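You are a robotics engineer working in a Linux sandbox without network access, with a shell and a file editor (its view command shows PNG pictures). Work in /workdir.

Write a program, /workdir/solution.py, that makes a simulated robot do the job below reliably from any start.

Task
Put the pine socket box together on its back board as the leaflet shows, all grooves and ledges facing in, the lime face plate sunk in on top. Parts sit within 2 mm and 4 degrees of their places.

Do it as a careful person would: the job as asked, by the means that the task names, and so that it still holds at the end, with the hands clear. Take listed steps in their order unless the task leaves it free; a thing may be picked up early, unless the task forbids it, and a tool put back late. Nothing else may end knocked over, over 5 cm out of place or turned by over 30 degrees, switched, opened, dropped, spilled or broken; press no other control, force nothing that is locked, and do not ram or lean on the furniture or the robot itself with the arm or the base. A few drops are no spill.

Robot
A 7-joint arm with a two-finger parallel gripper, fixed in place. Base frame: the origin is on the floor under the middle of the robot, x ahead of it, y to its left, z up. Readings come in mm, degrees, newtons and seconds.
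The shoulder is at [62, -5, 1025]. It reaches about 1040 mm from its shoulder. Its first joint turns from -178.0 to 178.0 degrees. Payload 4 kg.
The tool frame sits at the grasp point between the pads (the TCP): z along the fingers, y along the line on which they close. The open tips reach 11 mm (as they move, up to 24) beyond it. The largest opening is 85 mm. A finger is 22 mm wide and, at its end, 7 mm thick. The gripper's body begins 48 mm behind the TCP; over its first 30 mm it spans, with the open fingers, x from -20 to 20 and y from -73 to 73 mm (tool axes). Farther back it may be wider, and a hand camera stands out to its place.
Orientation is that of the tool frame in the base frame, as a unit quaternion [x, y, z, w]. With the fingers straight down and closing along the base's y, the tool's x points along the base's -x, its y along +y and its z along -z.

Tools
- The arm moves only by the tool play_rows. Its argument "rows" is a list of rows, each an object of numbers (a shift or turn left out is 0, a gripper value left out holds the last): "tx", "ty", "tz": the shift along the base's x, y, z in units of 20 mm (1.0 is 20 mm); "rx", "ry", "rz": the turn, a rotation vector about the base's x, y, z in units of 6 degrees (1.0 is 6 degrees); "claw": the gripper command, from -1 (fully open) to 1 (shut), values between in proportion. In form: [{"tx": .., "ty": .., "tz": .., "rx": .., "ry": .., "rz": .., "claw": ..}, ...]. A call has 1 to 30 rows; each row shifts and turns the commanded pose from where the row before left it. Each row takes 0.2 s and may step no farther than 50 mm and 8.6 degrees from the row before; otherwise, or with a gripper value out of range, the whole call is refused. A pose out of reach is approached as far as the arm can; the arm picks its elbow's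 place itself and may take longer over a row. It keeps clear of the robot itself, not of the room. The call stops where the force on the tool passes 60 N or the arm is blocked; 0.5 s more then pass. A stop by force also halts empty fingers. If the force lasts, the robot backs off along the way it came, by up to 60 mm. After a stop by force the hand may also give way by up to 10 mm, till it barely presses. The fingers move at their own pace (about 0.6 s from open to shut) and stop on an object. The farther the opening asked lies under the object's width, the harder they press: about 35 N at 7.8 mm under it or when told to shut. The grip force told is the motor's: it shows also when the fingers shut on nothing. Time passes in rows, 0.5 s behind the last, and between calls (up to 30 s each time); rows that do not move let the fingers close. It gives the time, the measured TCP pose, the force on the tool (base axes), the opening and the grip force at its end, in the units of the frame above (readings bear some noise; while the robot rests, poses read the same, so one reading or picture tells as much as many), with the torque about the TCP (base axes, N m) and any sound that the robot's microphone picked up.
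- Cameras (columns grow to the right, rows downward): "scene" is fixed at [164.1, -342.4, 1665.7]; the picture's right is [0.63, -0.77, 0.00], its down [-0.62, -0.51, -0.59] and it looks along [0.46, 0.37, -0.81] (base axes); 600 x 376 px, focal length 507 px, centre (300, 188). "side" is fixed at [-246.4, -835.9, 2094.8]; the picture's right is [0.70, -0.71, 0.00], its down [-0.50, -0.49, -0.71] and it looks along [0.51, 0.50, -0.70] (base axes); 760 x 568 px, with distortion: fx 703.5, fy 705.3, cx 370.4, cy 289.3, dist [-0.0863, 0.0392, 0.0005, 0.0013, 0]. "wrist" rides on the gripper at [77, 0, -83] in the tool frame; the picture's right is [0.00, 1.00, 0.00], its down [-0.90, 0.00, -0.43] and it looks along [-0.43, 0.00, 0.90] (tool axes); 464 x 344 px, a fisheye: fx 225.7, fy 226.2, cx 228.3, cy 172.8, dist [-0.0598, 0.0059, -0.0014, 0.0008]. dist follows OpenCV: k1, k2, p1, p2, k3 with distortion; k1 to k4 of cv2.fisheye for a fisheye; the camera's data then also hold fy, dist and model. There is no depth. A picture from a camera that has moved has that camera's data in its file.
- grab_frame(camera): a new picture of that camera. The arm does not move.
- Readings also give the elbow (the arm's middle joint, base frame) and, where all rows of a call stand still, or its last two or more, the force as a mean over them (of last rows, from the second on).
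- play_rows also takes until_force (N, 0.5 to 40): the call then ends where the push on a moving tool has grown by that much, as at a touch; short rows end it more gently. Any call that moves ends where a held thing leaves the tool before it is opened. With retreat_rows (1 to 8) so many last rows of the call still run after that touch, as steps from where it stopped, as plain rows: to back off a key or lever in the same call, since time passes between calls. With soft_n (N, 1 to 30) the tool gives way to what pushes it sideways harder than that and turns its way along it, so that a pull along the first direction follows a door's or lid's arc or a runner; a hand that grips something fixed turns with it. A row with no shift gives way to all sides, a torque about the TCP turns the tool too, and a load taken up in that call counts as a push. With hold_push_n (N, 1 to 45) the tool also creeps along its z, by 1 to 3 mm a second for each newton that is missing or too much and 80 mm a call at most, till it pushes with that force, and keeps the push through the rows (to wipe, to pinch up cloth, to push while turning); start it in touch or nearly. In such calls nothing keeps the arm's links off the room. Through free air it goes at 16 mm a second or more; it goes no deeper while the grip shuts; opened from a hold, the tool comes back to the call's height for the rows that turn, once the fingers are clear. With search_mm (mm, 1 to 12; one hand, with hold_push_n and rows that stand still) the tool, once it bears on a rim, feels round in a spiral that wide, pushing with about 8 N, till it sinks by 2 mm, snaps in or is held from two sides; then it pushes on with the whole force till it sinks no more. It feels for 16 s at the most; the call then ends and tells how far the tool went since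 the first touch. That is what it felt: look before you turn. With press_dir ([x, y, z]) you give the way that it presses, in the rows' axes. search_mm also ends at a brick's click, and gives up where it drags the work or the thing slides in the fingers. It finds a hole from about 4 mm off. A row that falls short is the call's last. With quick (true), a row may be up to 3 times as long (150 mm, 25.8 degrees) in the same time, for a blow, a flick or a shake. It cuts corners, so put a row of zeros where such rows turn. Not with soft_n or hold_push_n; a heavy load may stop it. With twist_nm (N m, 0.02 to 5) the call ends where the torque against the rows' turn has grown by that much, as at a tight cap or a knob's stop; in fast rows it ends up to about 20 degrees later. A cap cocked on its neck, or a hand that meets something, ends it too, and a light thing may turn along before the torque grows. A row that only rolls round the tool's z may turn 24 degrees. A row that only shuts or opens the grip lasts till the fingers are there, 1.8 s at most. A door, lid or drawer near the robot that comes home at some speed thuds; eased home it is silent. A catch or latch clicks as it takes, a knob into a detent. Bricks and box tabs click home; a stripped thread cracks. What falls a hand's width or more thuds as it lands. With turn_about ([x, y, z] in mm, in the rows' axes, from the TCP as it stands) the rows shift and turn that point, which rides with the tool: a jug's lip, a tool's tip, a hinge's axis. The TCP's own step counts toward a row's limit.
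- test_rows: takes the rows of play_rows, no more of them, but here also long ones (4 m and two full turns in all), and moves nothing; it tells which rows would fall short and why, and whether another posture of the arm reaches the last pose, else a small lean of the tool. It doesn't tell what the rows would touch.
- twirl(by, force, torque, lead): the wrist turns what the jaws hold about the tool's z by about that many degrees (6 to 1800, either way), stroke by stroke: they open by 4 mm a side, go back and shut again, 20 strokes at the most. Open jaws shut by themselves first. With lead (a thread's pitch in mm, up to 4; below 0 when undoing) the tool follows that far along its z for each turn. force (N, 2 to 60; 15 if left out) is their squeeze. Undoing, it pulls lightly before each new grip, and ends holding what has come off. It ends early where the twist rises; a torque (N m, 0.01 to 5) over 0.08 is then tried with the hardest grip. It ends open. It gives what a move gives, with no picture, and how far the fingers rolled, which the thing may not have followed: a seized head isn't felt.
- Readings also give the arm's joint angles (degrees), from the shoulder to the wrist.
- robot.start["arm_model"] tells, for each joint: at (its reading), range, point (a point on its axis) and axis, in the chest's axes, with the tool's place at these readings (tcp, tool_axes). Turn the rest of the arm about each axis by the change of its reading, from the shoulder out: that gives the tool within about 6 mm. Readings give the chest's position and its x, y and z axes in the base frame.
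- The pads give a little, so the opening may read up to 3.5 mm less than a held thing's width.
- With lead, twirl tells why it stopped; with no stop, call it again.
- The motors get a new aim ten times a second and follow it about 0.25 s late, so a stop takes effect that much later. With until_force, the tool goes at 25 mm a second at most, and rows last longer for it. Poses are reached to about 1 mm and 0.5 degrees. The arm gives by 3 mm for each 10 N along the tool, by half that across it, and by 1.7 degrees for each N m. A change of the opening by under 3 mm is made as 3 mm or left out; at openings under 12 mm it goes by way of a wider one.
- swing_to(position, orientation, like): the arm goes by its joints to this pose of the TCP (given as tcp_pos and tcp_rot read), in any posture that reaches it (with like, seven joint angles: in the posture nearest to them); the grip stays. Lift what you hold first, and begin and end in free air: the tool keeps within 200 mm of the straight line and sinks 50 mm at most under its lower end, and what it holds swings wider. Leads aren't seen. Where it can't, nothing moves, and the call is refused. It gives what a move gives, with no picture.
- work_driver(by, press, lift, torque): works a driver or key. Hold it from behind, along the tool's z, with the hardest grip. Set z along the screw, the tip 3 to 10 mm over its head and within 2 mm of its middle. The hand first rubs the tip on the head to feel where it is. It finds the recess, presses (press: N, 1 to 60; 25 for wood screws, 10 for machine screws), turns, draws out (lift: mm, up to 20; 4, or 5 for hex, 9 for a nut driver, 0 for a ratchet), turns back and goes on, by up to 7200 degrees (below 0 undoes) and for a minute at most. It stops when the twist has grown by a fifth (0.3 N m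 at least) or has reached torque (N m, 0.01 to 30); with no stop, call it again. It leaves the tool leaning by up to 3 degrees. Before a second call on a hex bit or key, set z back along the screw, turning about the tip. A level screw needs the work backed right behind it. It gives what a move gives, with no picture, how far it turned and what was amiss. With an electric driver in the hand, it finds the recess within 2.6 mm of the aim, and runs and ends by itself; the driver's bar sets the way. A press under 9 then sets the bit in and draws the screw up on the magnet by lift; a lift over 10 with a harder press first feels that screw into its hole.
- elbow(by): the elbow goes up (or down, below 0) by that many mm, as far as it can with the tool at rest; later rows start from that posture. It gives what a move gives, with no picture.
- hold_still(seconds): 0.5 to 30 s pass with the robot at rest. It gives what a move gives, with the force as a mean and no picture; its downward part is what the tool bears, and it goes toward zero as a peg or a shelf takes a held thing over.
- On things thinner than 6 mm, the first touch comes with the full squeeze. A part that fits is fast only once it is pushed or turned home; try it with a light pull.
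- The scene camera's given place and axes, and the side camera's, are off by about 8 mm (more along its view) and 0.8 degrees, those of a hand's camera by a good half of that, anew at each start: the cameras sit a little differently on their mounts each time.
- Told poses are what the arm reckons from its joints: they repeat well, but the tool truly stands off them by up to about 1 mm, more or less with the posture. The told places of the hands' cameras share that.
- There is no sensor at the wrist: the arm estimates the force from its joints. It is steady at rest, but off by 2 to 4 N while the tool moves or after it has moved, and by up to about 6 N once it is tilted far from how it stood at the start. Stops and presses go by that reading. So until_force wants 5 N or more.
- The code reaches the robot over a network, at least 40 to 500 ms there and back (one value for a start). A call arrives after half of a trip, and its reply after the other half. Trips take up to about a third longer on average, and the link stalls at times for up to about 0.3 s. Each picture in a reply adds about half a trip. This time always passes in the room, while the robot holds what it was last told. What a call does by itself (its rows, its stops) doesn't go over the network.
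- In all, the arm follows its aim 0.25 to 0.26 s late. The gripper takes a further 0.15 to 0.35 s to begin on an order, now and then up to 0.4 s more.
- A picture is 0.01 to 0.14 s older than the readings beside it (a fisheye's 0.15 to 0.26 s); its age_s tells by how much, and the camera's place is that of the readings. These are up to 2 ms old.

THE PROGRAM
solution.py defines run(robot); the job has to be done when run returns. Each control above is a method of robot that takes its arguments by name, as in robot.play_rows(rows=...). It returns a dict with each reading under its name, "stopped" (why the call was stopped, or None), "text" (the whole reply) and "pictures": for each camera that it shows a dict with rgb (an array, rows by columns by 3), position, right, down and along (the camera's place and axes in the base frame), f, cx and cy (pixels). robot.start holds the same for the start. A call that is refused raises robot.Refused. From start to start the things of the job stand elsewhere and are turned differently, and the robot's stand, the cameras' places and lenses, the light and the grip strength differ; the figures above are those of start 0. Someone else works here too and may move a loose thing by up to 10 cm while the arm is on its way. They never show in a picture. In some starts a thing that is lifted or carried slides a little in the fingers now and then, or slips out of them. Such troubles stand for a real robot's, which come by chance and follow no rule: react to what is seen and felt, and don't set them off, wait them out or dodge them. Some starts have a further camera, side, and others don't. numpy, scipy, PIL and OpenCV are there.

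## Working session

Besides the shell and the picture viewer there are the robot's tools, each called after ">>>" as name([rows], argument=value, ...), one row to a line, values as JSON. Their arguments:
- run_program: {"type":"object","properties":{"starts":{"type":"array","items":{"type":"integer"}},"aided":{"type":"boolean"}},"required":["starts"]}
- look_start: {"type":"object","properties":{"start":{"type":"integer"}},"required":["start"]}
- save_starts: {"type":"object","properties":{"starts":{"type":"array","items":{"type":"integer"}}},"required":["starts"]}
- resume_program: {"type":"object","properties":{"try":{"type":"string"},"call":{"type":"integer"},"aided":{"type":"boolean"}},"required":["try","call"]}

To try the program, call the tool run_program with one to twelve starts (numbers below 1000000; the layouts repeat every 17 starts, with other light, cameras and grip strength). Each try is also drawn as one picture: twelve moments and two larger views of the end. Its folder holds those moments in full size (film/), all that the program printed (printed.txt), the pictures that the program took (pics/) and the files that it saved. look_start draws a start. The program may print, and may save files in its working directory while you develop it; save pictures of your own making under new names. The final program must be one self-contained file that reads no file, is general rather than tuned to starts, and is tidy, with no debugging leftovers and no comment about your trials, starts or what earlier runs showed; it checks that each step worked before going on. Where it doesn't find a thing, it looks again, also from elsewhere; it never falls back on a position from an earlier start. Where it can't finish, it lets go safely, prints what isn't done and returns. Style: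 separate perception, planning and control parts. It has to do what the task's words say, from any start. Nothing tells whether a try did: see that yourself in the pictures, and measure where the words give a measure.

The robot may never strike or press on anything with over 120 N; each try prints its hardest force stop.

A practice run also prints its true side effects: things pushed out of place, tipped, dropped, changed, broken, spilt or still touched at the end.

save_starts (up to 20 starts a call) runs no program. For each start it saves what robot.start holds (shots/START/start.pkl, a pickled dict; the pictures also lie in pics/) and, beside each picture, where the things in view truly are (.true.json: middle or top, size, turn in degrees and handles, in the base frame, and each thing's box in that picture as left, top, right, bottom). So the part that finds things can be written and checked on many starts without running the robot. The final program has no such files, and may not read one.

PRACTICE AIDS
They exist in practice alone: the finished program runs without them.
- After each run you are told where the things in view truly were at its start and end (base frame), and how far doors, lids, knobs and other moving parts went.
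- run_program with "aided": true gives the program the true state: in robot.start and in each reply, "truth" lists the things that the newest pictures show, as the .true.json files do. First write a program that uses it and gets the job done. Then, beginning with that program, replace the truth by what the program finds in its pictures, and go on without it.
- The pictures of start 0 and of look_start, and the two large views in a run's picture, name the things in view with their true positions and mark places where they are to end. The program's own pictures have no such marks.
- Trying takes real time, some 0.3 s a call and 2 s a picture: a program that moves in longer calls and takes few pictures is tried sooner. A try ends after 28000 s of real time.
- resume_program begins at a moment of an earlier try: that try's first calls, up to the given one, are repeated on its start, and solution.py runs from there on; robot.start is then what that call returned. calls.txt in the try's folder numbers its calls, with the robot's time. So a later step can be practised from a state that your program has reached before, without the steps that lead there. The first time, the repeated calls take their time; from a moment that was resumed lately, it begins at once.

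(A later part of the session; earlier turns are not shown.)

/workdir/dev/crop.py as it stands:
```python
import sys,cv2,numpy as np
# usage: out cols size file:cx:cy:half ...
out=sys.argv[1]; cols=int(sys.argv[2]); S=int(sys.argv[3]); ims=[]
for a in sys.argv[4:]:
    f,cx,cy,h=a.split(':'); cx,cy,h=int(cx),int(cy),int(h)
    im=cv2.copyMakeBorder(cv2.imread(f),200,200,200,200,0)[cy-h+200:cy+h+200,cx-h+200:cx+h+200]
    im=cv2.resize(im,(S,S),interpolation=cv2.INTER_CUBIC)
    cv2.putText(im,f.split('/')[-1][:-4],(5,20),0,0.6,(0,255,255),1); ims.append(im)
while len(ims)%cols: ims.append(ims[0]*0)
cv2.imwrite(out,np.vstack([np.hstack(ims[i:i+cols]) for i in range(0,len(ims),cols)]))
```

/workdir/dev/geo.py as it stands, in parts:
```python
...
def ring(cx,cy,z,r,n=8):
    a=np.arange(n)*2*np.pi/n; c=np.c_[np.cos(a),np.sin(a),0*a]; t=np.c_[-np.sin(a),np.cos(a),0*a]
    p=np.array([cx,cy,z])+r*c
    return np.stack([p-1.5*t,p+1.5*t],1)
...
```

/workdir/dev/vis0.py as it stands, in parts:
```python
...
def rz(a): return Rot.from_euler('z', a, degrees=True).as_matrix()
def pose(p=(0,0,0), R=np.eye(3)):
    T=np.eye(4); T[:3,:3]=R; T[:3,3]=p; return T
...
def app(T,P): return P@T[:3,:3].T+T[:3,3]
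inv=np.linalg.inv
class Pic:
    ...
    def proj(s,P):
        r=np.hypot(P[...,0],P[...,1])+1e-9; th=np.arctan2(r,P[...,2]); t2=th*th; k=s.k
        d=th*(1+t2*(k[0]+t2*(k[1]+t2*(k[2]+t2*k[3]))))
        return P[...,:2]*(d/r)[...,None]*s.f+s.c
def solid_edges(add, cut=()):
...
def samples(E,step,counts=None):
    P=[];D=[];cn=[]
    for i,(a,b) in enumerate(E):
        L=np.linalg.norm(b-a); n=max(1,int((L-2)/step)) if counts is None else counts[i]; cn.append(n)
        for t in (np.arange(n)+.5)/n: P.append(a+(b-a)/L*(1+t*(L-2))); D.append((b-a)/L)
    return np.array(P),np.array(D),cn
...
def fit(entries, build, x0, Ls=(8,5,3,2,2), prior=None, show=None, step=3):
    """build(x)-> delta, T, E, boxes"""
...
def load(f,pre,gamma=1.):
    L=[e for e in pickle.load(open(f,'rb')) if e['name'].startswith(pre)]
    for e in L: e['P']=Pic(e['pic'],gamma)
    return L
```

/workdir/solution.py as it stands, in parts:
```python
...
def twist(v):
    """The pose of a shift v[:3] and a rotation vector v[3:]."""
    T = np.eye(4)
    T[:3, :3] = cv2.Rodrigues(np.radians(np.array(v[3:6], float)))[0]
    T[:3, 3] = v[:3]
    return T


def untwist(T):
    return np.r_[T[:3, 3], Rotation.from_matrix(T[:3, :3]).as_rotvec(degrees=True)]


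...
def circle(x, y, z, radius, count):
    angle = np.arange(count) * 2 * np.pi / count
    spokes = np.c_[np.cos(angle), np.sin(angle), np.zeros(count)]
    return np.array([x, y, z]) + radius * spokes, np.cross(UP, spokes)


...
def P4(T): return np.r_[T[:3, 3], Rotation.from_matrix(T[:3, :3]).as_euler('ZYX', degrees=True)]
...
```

>>> run_program(starts=[0,9])

```text
start 0: the program ran to its end; ended at 108 s after 59 calls; force stops 0; side effects: none; picture: runs/007_start0/film.png
truly, at the start (base frame, mm): dowel middle [507.0, -15.0, 759.0], turned -95.0 degrees; dowel middle [504.0, -54.0, 759.0], turned -95.0 degrees; dowel middle [501.0, -94.0, 759.0], turned -95.0 degrees; long side middle [597.0, -189.0, 760.0], turned 166.0 degrees; end piece middle [495.0, 217.0, 760.0], turned 52.0 degrees; long side middle [692.0, -267.0, 760.0], turned 7.0 degrees; end piece middle [647.0, 363.0, 760.0], turned -159.0 degrees; lime face plate middle [580.0, 345.0, 754.0], turned -90.0 degrees; plate rest middle [580.0, 345.0, 746.0], turned -90.0 degrees; dowel block middle [506.0, -35.0, 746.0], turned -95.0 degrees; socket box leaflet middle [781.0, 335.0, 873.0], turned -90.0 degrees
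truly, at the end (base frame, mm): dowel middle [501.0, -94.0, 759.0], turned -95.0 degrees; long side middle [597.0, -189.0, 760.0], turned 166.0 degrees; end piece middle [495.0, 217.0, 760.0], turned 52.0 degrees; long side middle [692.0, -267.0, 760.0], turned 7.0 degrees; end piece middle [647.0, 363.0, 760.0], turned -159.0 degrees; lime face plate middle [580.0, 345.0, 754.0], turned -90.0 degrees; dowel block middle [506.0, -35.0, 746.0], turned -95.0 degrees; back board middle [670.0, -25.0, 749.0], turned -90.0 degrees; plate rest middle [580.0, 345.0, 746.0], turned -90.0 degrees
, 1414.1]']
a              t=7.4 p=[ 450.   199.7 1050.3] err=[ 0.  -0.3  0.3] [ 0.08 -0.14  0.09] F=[ 2.3  0.  -3.3] M=[-0.03, 0.34, 0.05] gap=85.2 0.2  ['elbow: [189.0, 34.0, 1424.0]']
a              t=16.1 p=[ 450.2  200.  1050.1] err=[0.2 0.  0.1] [ 0.34 -0.11  0.11] F=[ 2.3 -1.  -3.5] M=[0.15, 0.45, 0.09] gap=85.2 0.1  ['elbow: [169.0, 73.0, 1425.0]']
a              t=24.2 p=[ 450.1 -299.9 1050.1] err=[0.1 0.1 0.1] [-0.11  0.11  0.23] F=[ 0.1 -0.1 -3.6] M=[-0.04, 0.15, 0.04] gap=85.2 0.1  ['elbow: [237.8, -70.9, 1398.9]']
a              t=30.6 p=[ 641.1 -300.1 1050.1] err=[-108.9   -0.1    0.1] [-0.23 -0.    0.23] F=[ 1.8 -1.8 -2.1] M=[0.23, 0.35, 0.03] gap=85.2 0.0  ['elbow: [387.1, -168.1, 1230.1]']
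a              t=37.9 p=[ 641.7 -299.7  899.7] err=[-108.3    0.3   -0.3] [ 0.16 -0.    0.16] F=[ 1.9 -0.6 -0.9] M=[0.25, 0.26, 0.12] gap=85.2 0.0  ['elbow: [403.1, -99.9, 1247.0]']
a              t=44.6 p=[491.4 -99.5 899.8] err=[-108.6    0.5   -0.2] [-0.    0.16  0.16] F=[ 2.3 -0.2 -2. ] M=[-0.01, 0.34, -0.12] gap=85.2 0.1  ['elbow: [277.2, 53.9, 1381.0]']
a              t=54.1 p=[491.4 -99.5 900.4] err=[-108.6    0.5    0.4] [-0.24 -0.08  0.16] F=[ 1.7 -0.3 -1.9] M=[0.19, 0.32, 0.12] gap=85.2 0.0  ['elbow: [244.0, -55.1, 1398.8]']
a              t=60.4 p=[291.    0.1 899.5] err=[-109.     0.1   -0.5] [0.   0.16 0.08] F=[ 0.8 -0.9 -1.9] M=[0.1, 0.15, 0.03] gap=85.2 0.0  ['elbow: [83.9, -9.0, 1445.2]']
a              t=67.3 p=[290.9 300.1 899.7] err=[-109.1    0.1   -0.3] [0.   0.16 0.08] F=[ 0.7 -1.4 -1.9] M=[0.18, -0.02, 0.02] gap=85.2 0.0  ['elbow: [192.3, 83.9, 1415.0]']
a              t=76.8 p=[291.5 300.  899.9] err=[-108.5    0.    -0.1] [-0.   -0.16  0.16] F=[ 1.3 -0.5 -2. ] M=[0.03, 0.17, 0.08] gap=85.2 0.1  ['elbow: [124.1, 135.1, 1418.1]']
a              t=83.6 p=[340.8   0.4 899.8] err=[-109.2    0.4   -0.2] [ 0.06 -0.22  0.27] F=[ 0.3 -1.8 -3.5] M=[0.15, 0.12, -0.03] gap=85.2 0.1  ['elbow: [128.1, 46.8, 1437.0]']
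a              t=90.7 p=[391.3   0.6 949.4] err=[-108.7    0.6   -0.6] [ 0.09 -0.25 -0.03] F=[ 0.8  0.5 -1.2] M=[-0.16, 0.08, -0.02] gap=85.2 0.0  ['elbow: [147.1, 94.1, 1426.0]']
a              t=98.0 p=[390.8   0.7 949. ] err=[-109.2    0.7   -1. ] [-0.22  0.04 -0.05] F=[ 1.1 -0.3 -1.6] M=[0.06, 0.16, 0.07] gap=85.2 0.1  ['elbow: [38.1, -74.0, 1437.9]']
a              t=105.3 p=[391.1   0.7 949.7] err=[-108.9    0.7   -0.3] [0.   0.16 0.04] F=[ 0.5 -2.5 -3.2] M=[0.55, 0.09, 0.03] gap=85.2 0.1  ['elbow: [166.2, -349.0, 1235.9]']

start 9: the program ran to its end; ended at 114 s after 59 calls; force stops 0; side effects: none; picture: runs/007_start9/film.png
truly, at the start (base frame, mm): dowel middle [580.0, 83.0, 759.0], turned -76.0 degrees; dowel middle [590.0, 45.0, 759.0], turned -76.0 degrees; dowel middle [600.0, 6.0, 759.0], turned -76.0 degrees; dowel middle [610.0, -33.0, 759.0], turned -76.0 degrees; long side middle [703.0, -258.0, 760.0], turned 177.0 degrees; end piece middle [670.0, 95.0, 760.0], turned 32.0 degrees; long side middle [683.0, -352.0, 760.0], turned -26.0 degrees; end piece middle [598.0, 155.0, 760.0], turned 86.0 degrees; lime face plate middle [620.0, 301.0, 754.0], turned -111.0 degrees; dowel block middle [595.0, 25.0, 746.0], turned -76.0 degrees; plate rest middle [620.0, 301.0, 746.0], turned -111.0 degrees
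truly, at the end (base frame, mm): dowel middle [580.0, 83.0, 759.0], turned -76.0 degrees; dowel middle [590.0, 45.0, 759.0], turned -76.0 degrees; dowel middle [600.0, 6.0, 759.0], turned -76.0 degrees; dowel middle [610.0, -33.0, 759.0], turned -76.0 degrees; long side middle [703.0, -258.0, 760.0], turned 177.0 degrees; end piece middle [670.0, 95.0, 760.0], turned 32.0 degrees; long side middle [683.0, -352.0, 760.0], turned -26.0 degrees; end piece middle [598.0, 155.0, 760.0], turned 86.0 degrees; lime face plate middle [620.0, 301.0, 754.0], turned -111.0 degrees; dowel block middle [595.0, 25.0, 746.0], turned -76.0 degrees; back board middle [720.0, -75.0, 749.0], turned -90.0 degrees; plate rest middle [620.0, 301.0, 746.0], turned -111.0 degrees
     t=7.8 p=[ 449.6  200.2 1050.1] err=[-0.4  0.2  0.1] [-0.08  0.14 -0.13] F=[0.2 0.5 0.9] M=[0.06, -0.05, 0.0] gap=85.1 0.0  ['elbow: [236.9, -26.1, 1406.2]']
a              t=16.9 p=[ 449.7  200.  1050.4] err=[-0.3  0.   0.4] [ 0.11 -0.11  0.23] F=[-1.1  0.1 -1.4] M=[0.03, -0.04, -0.02] gap=85.1 0.1  ['elbow: [192.0, 29.0, 1423.1]']
a              t=25.8 p=[ 450.3 -298.8 1050.2] err=[0.3 1.2 0.2] [ 0.11 -0.11  0.23] F=[ 0.3  1.3 -0.7] M=[-0.11, 0.11, -0.1] gap=85.1 0.1  ['elbow: [199.1, -115.1, 1405.1]']
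a              t=33.4 p=[ 641.6 -299.7 1050.5] err=[-108.4    0.3    0.5] [ 0.11 -0.11  0.23] F=[-0.4  0.7 -1.5] M=[-0.14, 0.17, -0.09] gap=85.1 0.0  ['elbow: [384.9, -175.0, 1227.8]']
a              t=41.0 p=[ 640.6 -299.6  900.4] err=[-109.4    0.4    0.4] [0.08 0.08 0.08] F=[ 0.2 -0.1 -0.9] M=[0.08, 0.1, -0.02] gap=85.1 0.0  ['elbow: [376.0, -140.1, 1264.8]']
a              t=47.9 p=[ 490.7 -100.2  900.3] err=[-109.3   -0.2    0.3] [0.08 0.08 0.08] F=[0.7 2.  1.5] M=[-0.21, 0.1, 0.07] gap=85.1 0.0  ['elbow: [253.0, -18.1, 1398.0]']
a              t=57.7 p=[ 490.9 -100.2  900.1] err=[-109.1   -0.2    0.1] [-0.08 -0.08  0.16] F=[ 0.  -0.1 -0.3] M=[0.03, 0.09, -0.13] gap=85.1 0.1  ['elbow: [232.1, -129.1, 1387.2]']
a              t=64.3 p=[290.5   0.2 900.7] err=[-109.5    0.2    0.7] [-0.08 -0.08  0.16] F=[-0.1  1.   0.1] M=[-0.06, -0.14, -0.16] gap=85.1 0.1  ['elbow: [81.8, -27.0, 1444.1]']
a              t=71.5 p=[290.3 300.1 900.2] err=[-109.7    0.1    0.2] [-0.08 -0.08  0.16] F=[ 0.   0.6 -1.7] M=[0.01, -0.06, -0.13] gap=85.1 0.1  ['elbow: [234.7, 59.1, 1402.9]']
a              t=81.3 p=[290.5 300.1 900.5] err=[-109.5    0.1    0.5] [-0.24  0.08  0.08] F=[-0.3  0.6  0.4] M=[-0.11, 0.08, -0.11] gap=85.1 0.0  ['elbow: [150.9, 113.0, 1420.1]']
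a              t=88.5 p=[340.7  -0.1 900.4] err=[-109.3   -0.1    0.4] [-0.22 -0.06  0.27] F=[ 1.4 -0.7 -0.9] M=[0.21, 0.29, -0.1] gap=85.1 0.0  ['elbow: [126.8, 22.1, 1440.0]']
a              t=95.9 p=[390.6   0.4 949.7] err=[-109.4    0.4   -0.3] [-0.08  0.11  0.14] F=[-2.2 -1.2 -1.6] M=[0.07, -0.27, -0.12] gap=85.1 0.0  ['elbow: [158.0, 60.9, 1429.9]']
a              t=103.8 p=[390.8   0.7 949.7] err=[-109.2    0.7   -0.3] [ 0.02 -0.18 -0.11] F=[0.5 0.1 0.9] M=[-0.05, 0.26, -0.08] gap=85.1 0.0  ['elbow: [32.0, -40.9, 1442.9]']
a              t=111.5 p=[390.4   0.2 949.7] err=[-109.6    0.2   -0.3] [ 0.16 -0.    0.  ] F=[-0.6  1.8  1.9] M=[-0.41, 0.07, -0.08] gap=85.1 0.0  ['elbow: [143.0, -316.0, 1290.1]']
```

```bash
cd /workdir; for d in runs/007_start0 runs/008_start9; do cut -c1-150 $d/printed.txt; python3 - $d <<'E'
import sys,pickle
from solution import *
from scipy.optimize import least_squares
L=pickle.load(open(sys.argv[1]+'/L.pkl','rb'))
np.set_printoptions(precision=3)
M0=inv(L[0][0])@L[0][2]
for n in (3,6):
    def res(x): return np.concatenate([untwist(inv(twist(np.r_[x[6:],0,0,0])@t@M0@twist(x[:6]))@c)*[1,1,1,2,2,2] for t0,t1,c,_,_ in L for t in (t0,t1)])
    r=least_squares(res,np.zeros(6+n),loss='soft_l1',f_scale=.1); print(n,r.x[6:],P4(M0@twist(r.x[:6])),r.fun.reshape(-1,6).std(0))
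print(r.fun.reshape(-1,12).round(2))
E
done
```

```text
a              t=1.7 p=[414.1 267.8 995.6] err=[ 0.1 -0.1  0. ] [0. 0. 0.] F=[ 0.  -0.1  0. ] M=[0.0, 0.0, -0.01] gap=85.2 0.0  ['elbow: [210.2, 55.1,
a              t=7.4 p=[ 450.   199.7 1050.3] err=[ 0.  -0.3  0.3] [ 0.08 -0.14  0.09] F=[ 2.3  0.  -3.3] M=[-0.03, 0.34, 0.05] gap=85.2 0.2  ['elbow:
a              t=16.1 p=[ 450.2  200.  1050.1] err=[0.2 0.  0.1] [ 0.34 -0.11  0.11] F=[ 2.3 -1.  -3.5] M=[0.15, 0.45, 0.09] gap=85.2 0.1  ['elbow: [1
a              t=24.2 p=[ 450.1 -299.9 1050.1] err=[0.1 0.1 0.1] [-0.11  0.11  0.23] F=[ 0.1 -0.1 -3.6] M=[-0.04, 0.15, 0.04] gap=85.2 0.1  ['elbow: [
a              t=30.6 p=[ 641.1 -300.1 1050.1] err=[-108.9   -0.1    0.1] [-0.23 -0.    0.23] F=[ 1.8 -1.8 -2.1] M=[0.23, 0.35, 0.03] gap=85.2 0.0  ['
a              t=37.9 p=[ 641.7 -299.7  899.7] err=[-108.3    0.3   -0.3] [ 0.16 -0.    0.16] F=[ 1.9 -0.6 -0.9] M=[0.25, 0.26, 0.12] gap=85.2 0.0  ['
a              t=44.6 p=[491.4 -99.5 899.8] err=[-108.6    0.5   -0.2] [-0.    0.16  0.16] F=[ 2.3 -0.2 -2. ] M=[-0.01, 0.34, -0.12] gap=85.2 0.1  ['e
a              t=54.1 p=[491.4 -99.5 900.4] err=[-108.6    0.5    0.4] [-0.24 -0.08  0.16] F=[ 1.7 -0.3 -1.9] M=[0.19, 0.32, 0.12] gap=85.2 0.0  ['elb
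a              t=60.4 p=[291.    0.1 899.5] err=[-109.     0.1   -0.5] [0.   0.16 0.08] F=[ 0.8 -0.9 -1.9] M=[0.1, 0.15, 0.03] gap=85.2 0.0  ['elbow: 
a              t=67.3 p=[290.9 300.1 899.7] err=[-109.1    0.1   -0.3] [0.   0.16 0.08] F=[ 0.7 -1.4 -1.9] M=[0.18, -0.02, 0.02] gap=85.2 0.0  ['elbow
a              t=76.8 p=[291.5 300.  899.9] err=[-108.5    0.    -0.1] [-0.   -0.16  0.16] F=[ 1.3 -0.5 -2. ] M=[0.03, 0.17, 0.08] gap=85.2 0.1  ['elb
a              t=83.6 p=[340.8   0.4 899.8] err=[-109.2    0.4   -0.2] [ 0.06 -0.22  0.27] F=[ 0.3 -1.8 -3.5] M=[0.15, 0.12, -0.03] gap=85.2 0.1  ['el
a              t=90.7 p=[391.3   0.6 949.4] err=[-108.7    0.6   -0.6] [ 0.09 -0.25 -0.03] F=[ 0.8  0.5 -1.2] M=[-0.16, 0.08, -0.02] gap=85.2 0.0  ['e
a              t=98.0 p=[390.8   0.7 949. ] err=[-109.2    0.7   -1. ] [-0.22  0.04 -0.05] F=[ 1.1 -0.3 -1.6] M=[0.06, 0.16, 0.07] gap=85.2 0.1  ['elb
a              t=105.3 p=[391.1   0.7 949.7] err=[-108.9    0.7   -0.3] [0.   0.16 0.04] F=[ 0.5 -2.5 -3.2] M=[0.55, 0.09, 0.03] gap=85.2 0.1  ['elbow
3 [-1.09 -2.04  0.06] [ 76.814  -0.075 -82.832  90.011   0.01  -25.479] [0.092 0.179 0.15  0.095 0.128 0.083]
6 [-0.773 -2.169 -0.066 -0.004 -0.018  0.008] [ 76.819  -0.061 -82.824  90.018   0.01  -25.48 ] [0.093 0.195 0.141 0.089 0.118 0.082]
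[[ 0.11  0.4   0.02 -0.02  0.04 -0.02  0.11  0.4   0.02 -0.02  0.04 -0.02]
 [-0.01 -0.13  0.22 -0.15  0.06  0.   -0.01 -0.13  0.22 -0.15  0.06  0.  ]
 [ 0.2  -0.16 -0.12 -0.06  0.08 -0.03  0.2  -0.07 -0.08 -0.06  0.08 -0.03]
 [ 0.02  0.01 -0.01  0.12 -0.01  0.06  0.02  0.01 -0.01  0.12 -0.01  0.06]
 [-0.09 -0.46 -0.11 -0.05 -0.14 -0.04 -0.09 -0.46 -0.11 -0.05 -0.14 -0.04]
 [ 0.15 -0.11 -0.09 -0.15 -0.04 -0.1   0.15 -0.11 -0.09 -0.15 -0.04 -0.1 ]
 [ 0.06  0.13  0.08  0.07 -0.26  0.    0.06  0.13  0.08  0.07 -0.26  0.  ]
 [-0.03 -0.14  0.14 -0.05 -0.06  0.14 -0.03 -0.14  0.14 -0.05 -0.06  0.14]
 [-0.08  0.03 -0.38  0.07  0.16 -0.01 -0.08  0.03 -0.38  0.07  0.16 -0.01]
 [-0.13  0.18  0.22  0.05  0.13 -0.02 -0.13  0.22  0.13  0.05  0.13 -0.02]
 [ 0.04  0.01 -0.07 -0.11 -0.01  0.22  0.04  0.01 -0.07 -0.11 -0.01  0.22]
 [ 0.09  0.28  0.08  0.13 -0.1  -0.09  0.    0.24  0.06  0.13 -0.1  -0.09]
 [-0.03 -0.07  0.03  0.01  0.17  0.02 -0.03 -0.07  0.03  0.01  0.17  0.02]
 [-0.08 -0.   -0.03  0.09 -0.16  0.02 -0.08 -0.   -0.03  0.09 -0.16  0.02]
 [-0.11  0.07 -0.01 -0.    0.06 -0.11 -0.03  0.1  -0.02  0.03  0.03  0.04]]cut: runs/008_start9/printed.txt: No such file or directory
Traceback (most recent call last):
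  File "<stdin>", line 4, in <module>
FileNotFoundError: [Errno 2] No such file or directory: 'runs/008_start9/L.pkl'
```

```bash
cd /workdir; d=runs/006_start0; python3 dev/crop.py tmp/a.png 4 450 $d/v004_dowel.png:232:190:70 $d/v005_pre.png:232:220:50 $d/v006_grip.png:232:220:50 $d/v007_held.png:232:220:50 $d/v008_hover.png:232:220:50 $d/v009_in.png:232:220:50 $d/v010_after.png:232:190:70 $d/v014_held.png:232:220:50 $d/v011_dowel.png:232:190:70 $d/v012_pre.png:232:220:50 $d/v031_after.png:232:172:170 $d/v002_cal.png:232:172:170
```

```text
(no output)
```

View /workdir/tmp/a.png

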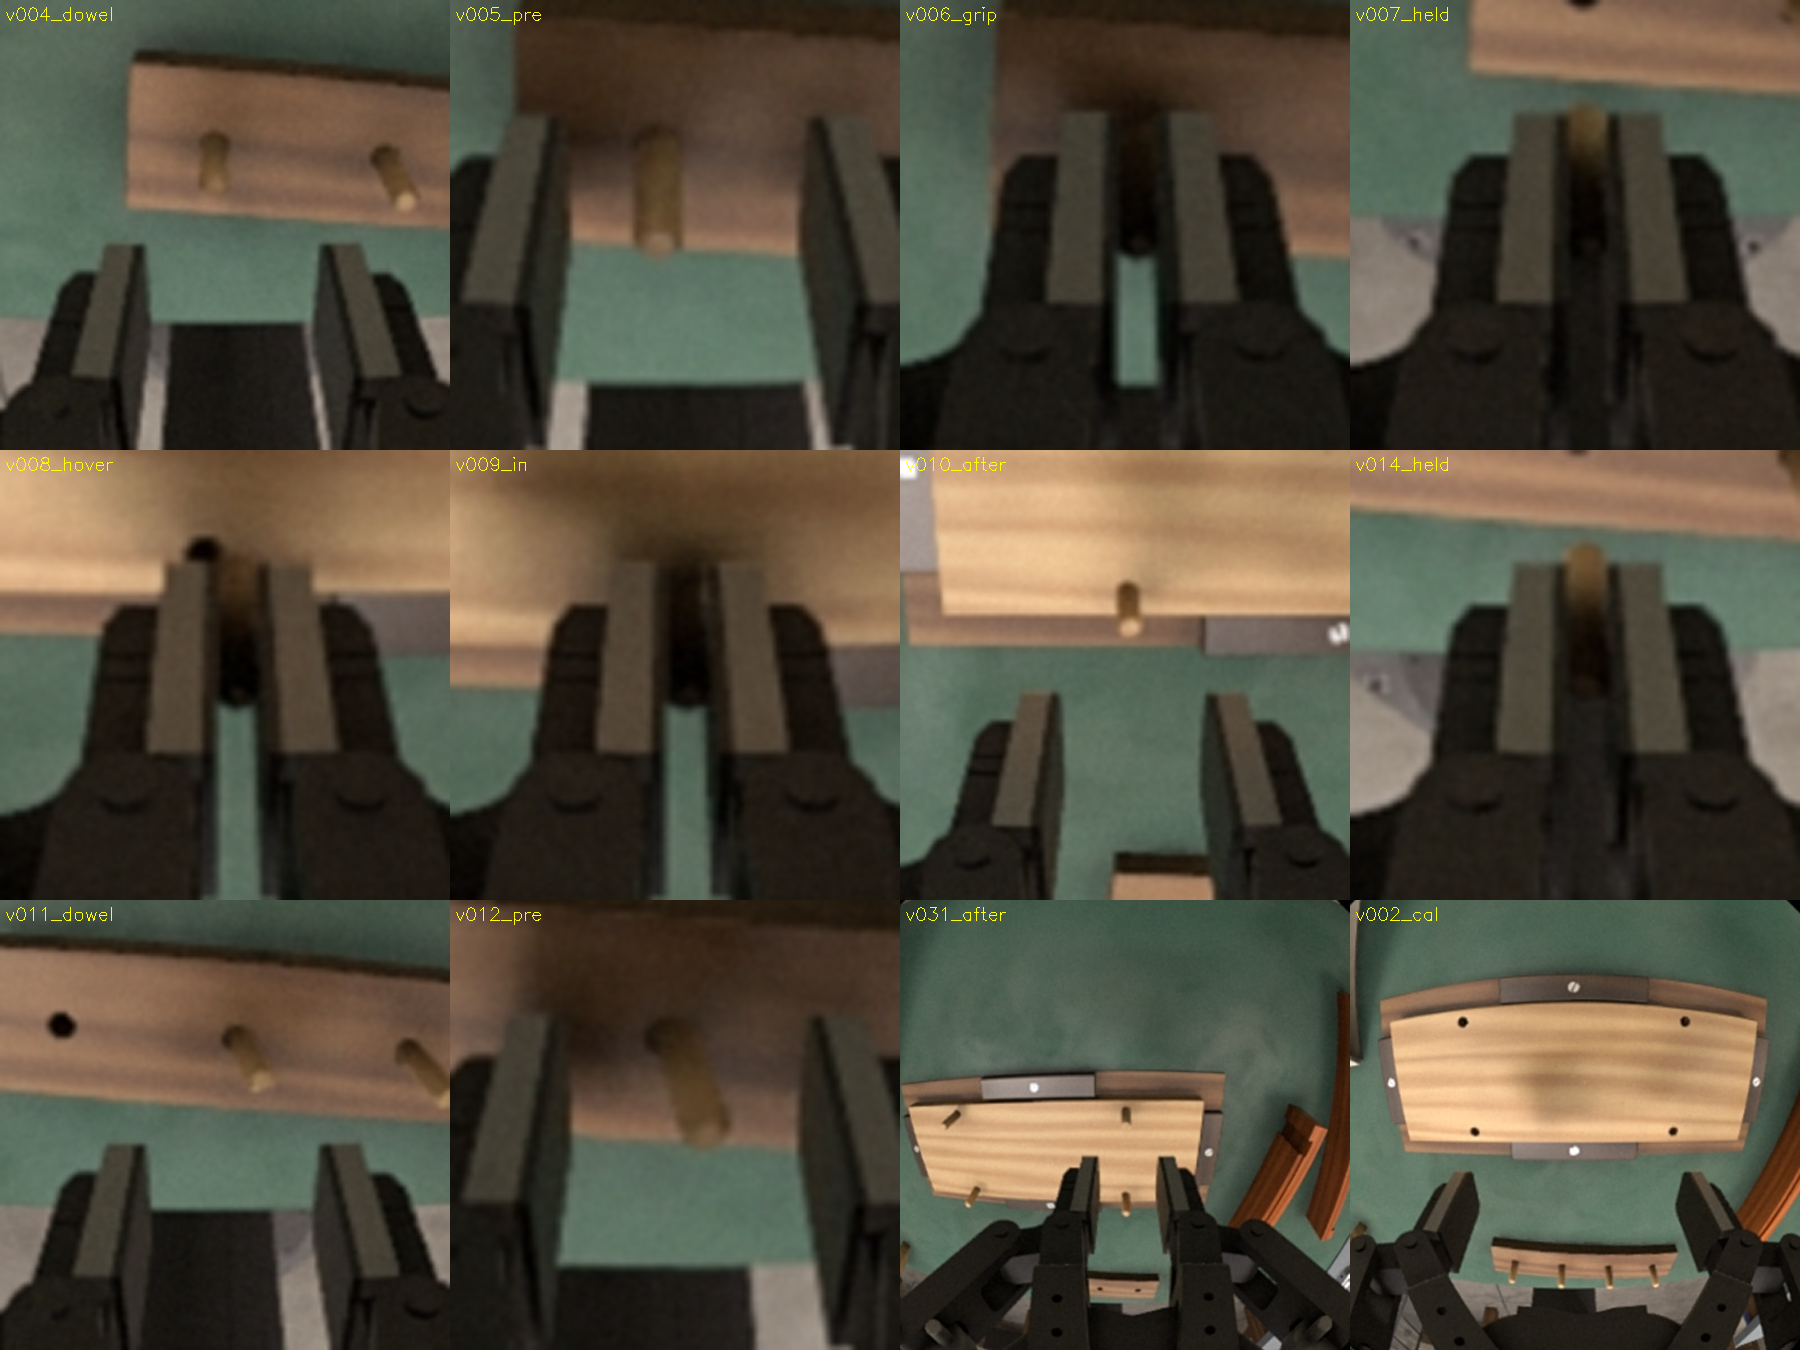

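```bash
cd /workdir; d=runs/004_start0; python3 dev/crop.py tmp/a.png 3 600 $d/x_end_52_0_140.png:140:245:50 $d/x_plate_340_25_170.png:330:245:50 $d/x_board_180_25_150.png:140:245:50; cd dev; cat > geo2.py <<'E'
from vis0 import *
f='../runs/004_start0/log.pkl'
exec(open('geo.py').read().split("def two")[0])
def board(x):
    a,b=110,40; c=np.array([[a,b,0],[-a,b,0],[-a,-b,0],[a,-b,0]]); E=[np.stack([c,np.roll(c,1,0)],1)]
    for sx in(1,-1):
        for sy in(1,-1): E.append(ring(sx*60,sy*33,0,2.8))
    return twist(x[:6]), pose(x[6:9],rz(x[9])), np.concatenate(E), np.array([[-1,1,-1,1,-5,-4.]])
L=load(f,'')[:-1]
for e in L: e['P'].told[:3,3]-=[-1.09,-2.04,0]
x=fit([e for e in L if e['name'].startswith(('board','dow','side_0_256','side_-80'))],board,[0,0,0,0,0,0,670,-25,755,-90]); print(x)
mount=np.mean([inv(pose(e['p'],e['R']))@e['P'].told for e in L],0); mount[:3,:3]=Rot.from_matrix(mount[:3,:3]).as_matrix(); mount=mount@twist(x[:6]); print(mount)
pickle.dump(mount,open('mount0.pkl','wb'))
ims=[]
for nm,gap in(('end_52_0_140',85.2),('claw0',42),('claw0.7',13.2)):
    e=[e for e in L if e['name']==nm][0]; pic=e['P']; S=8
    im=cv2.resize(np.clip(pic.rgb[:,:,::-1]*1.8,0,255).astype(np.uint8),None,fx=S,fy=S,interpolation=cv2.INTER_CUBIC)
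    tip=24.3-13*(gap/85)**2.6
    for sg in(1,-1):
        E,_=solid_edges([[-11,11,min(sg*gap/2,sg*(gap/2+7.5)),max(sg*gap/2,sg*(gap/2+7.5)),tip-37.5,tip]])
        for u in pic.proj(app(inv(mount),samples(E,1)[0])): cv2.circle(im,tuple(((u+.5)*S-.5).round().astype(int)),1,(0,255,255),-1)
    ims.append(im[185*S:295*S,105*S:355*S])
cv2.imwrite('../tmp/b.png',np.vstack(ims[:2]))
E
python3 geo2.py
```

```text
Traceback (most recent call last):
  File "/workdir/dev/geo2.py", line 9, in <module>
    L=load(f,'')[:-1]
      ~~~~^^^^^^
  File "/workdir/dev/vis0.py", line 94, in load
    for e in L: e['P']=Pic(e['pic'],gamma)
                       ~~~^^^^^^^^^^^^^^^^
  File "/workdir/dev/vis0.py", line 16, in __init__
    s.f=np.array([d['f'],d.get('fy',d['f'])]); s.c=np.array([d['cx'],d['cy']]); s.k=d['dist']
                                                                                    ~^^^^^^^^
KeyError: 'dist'
```

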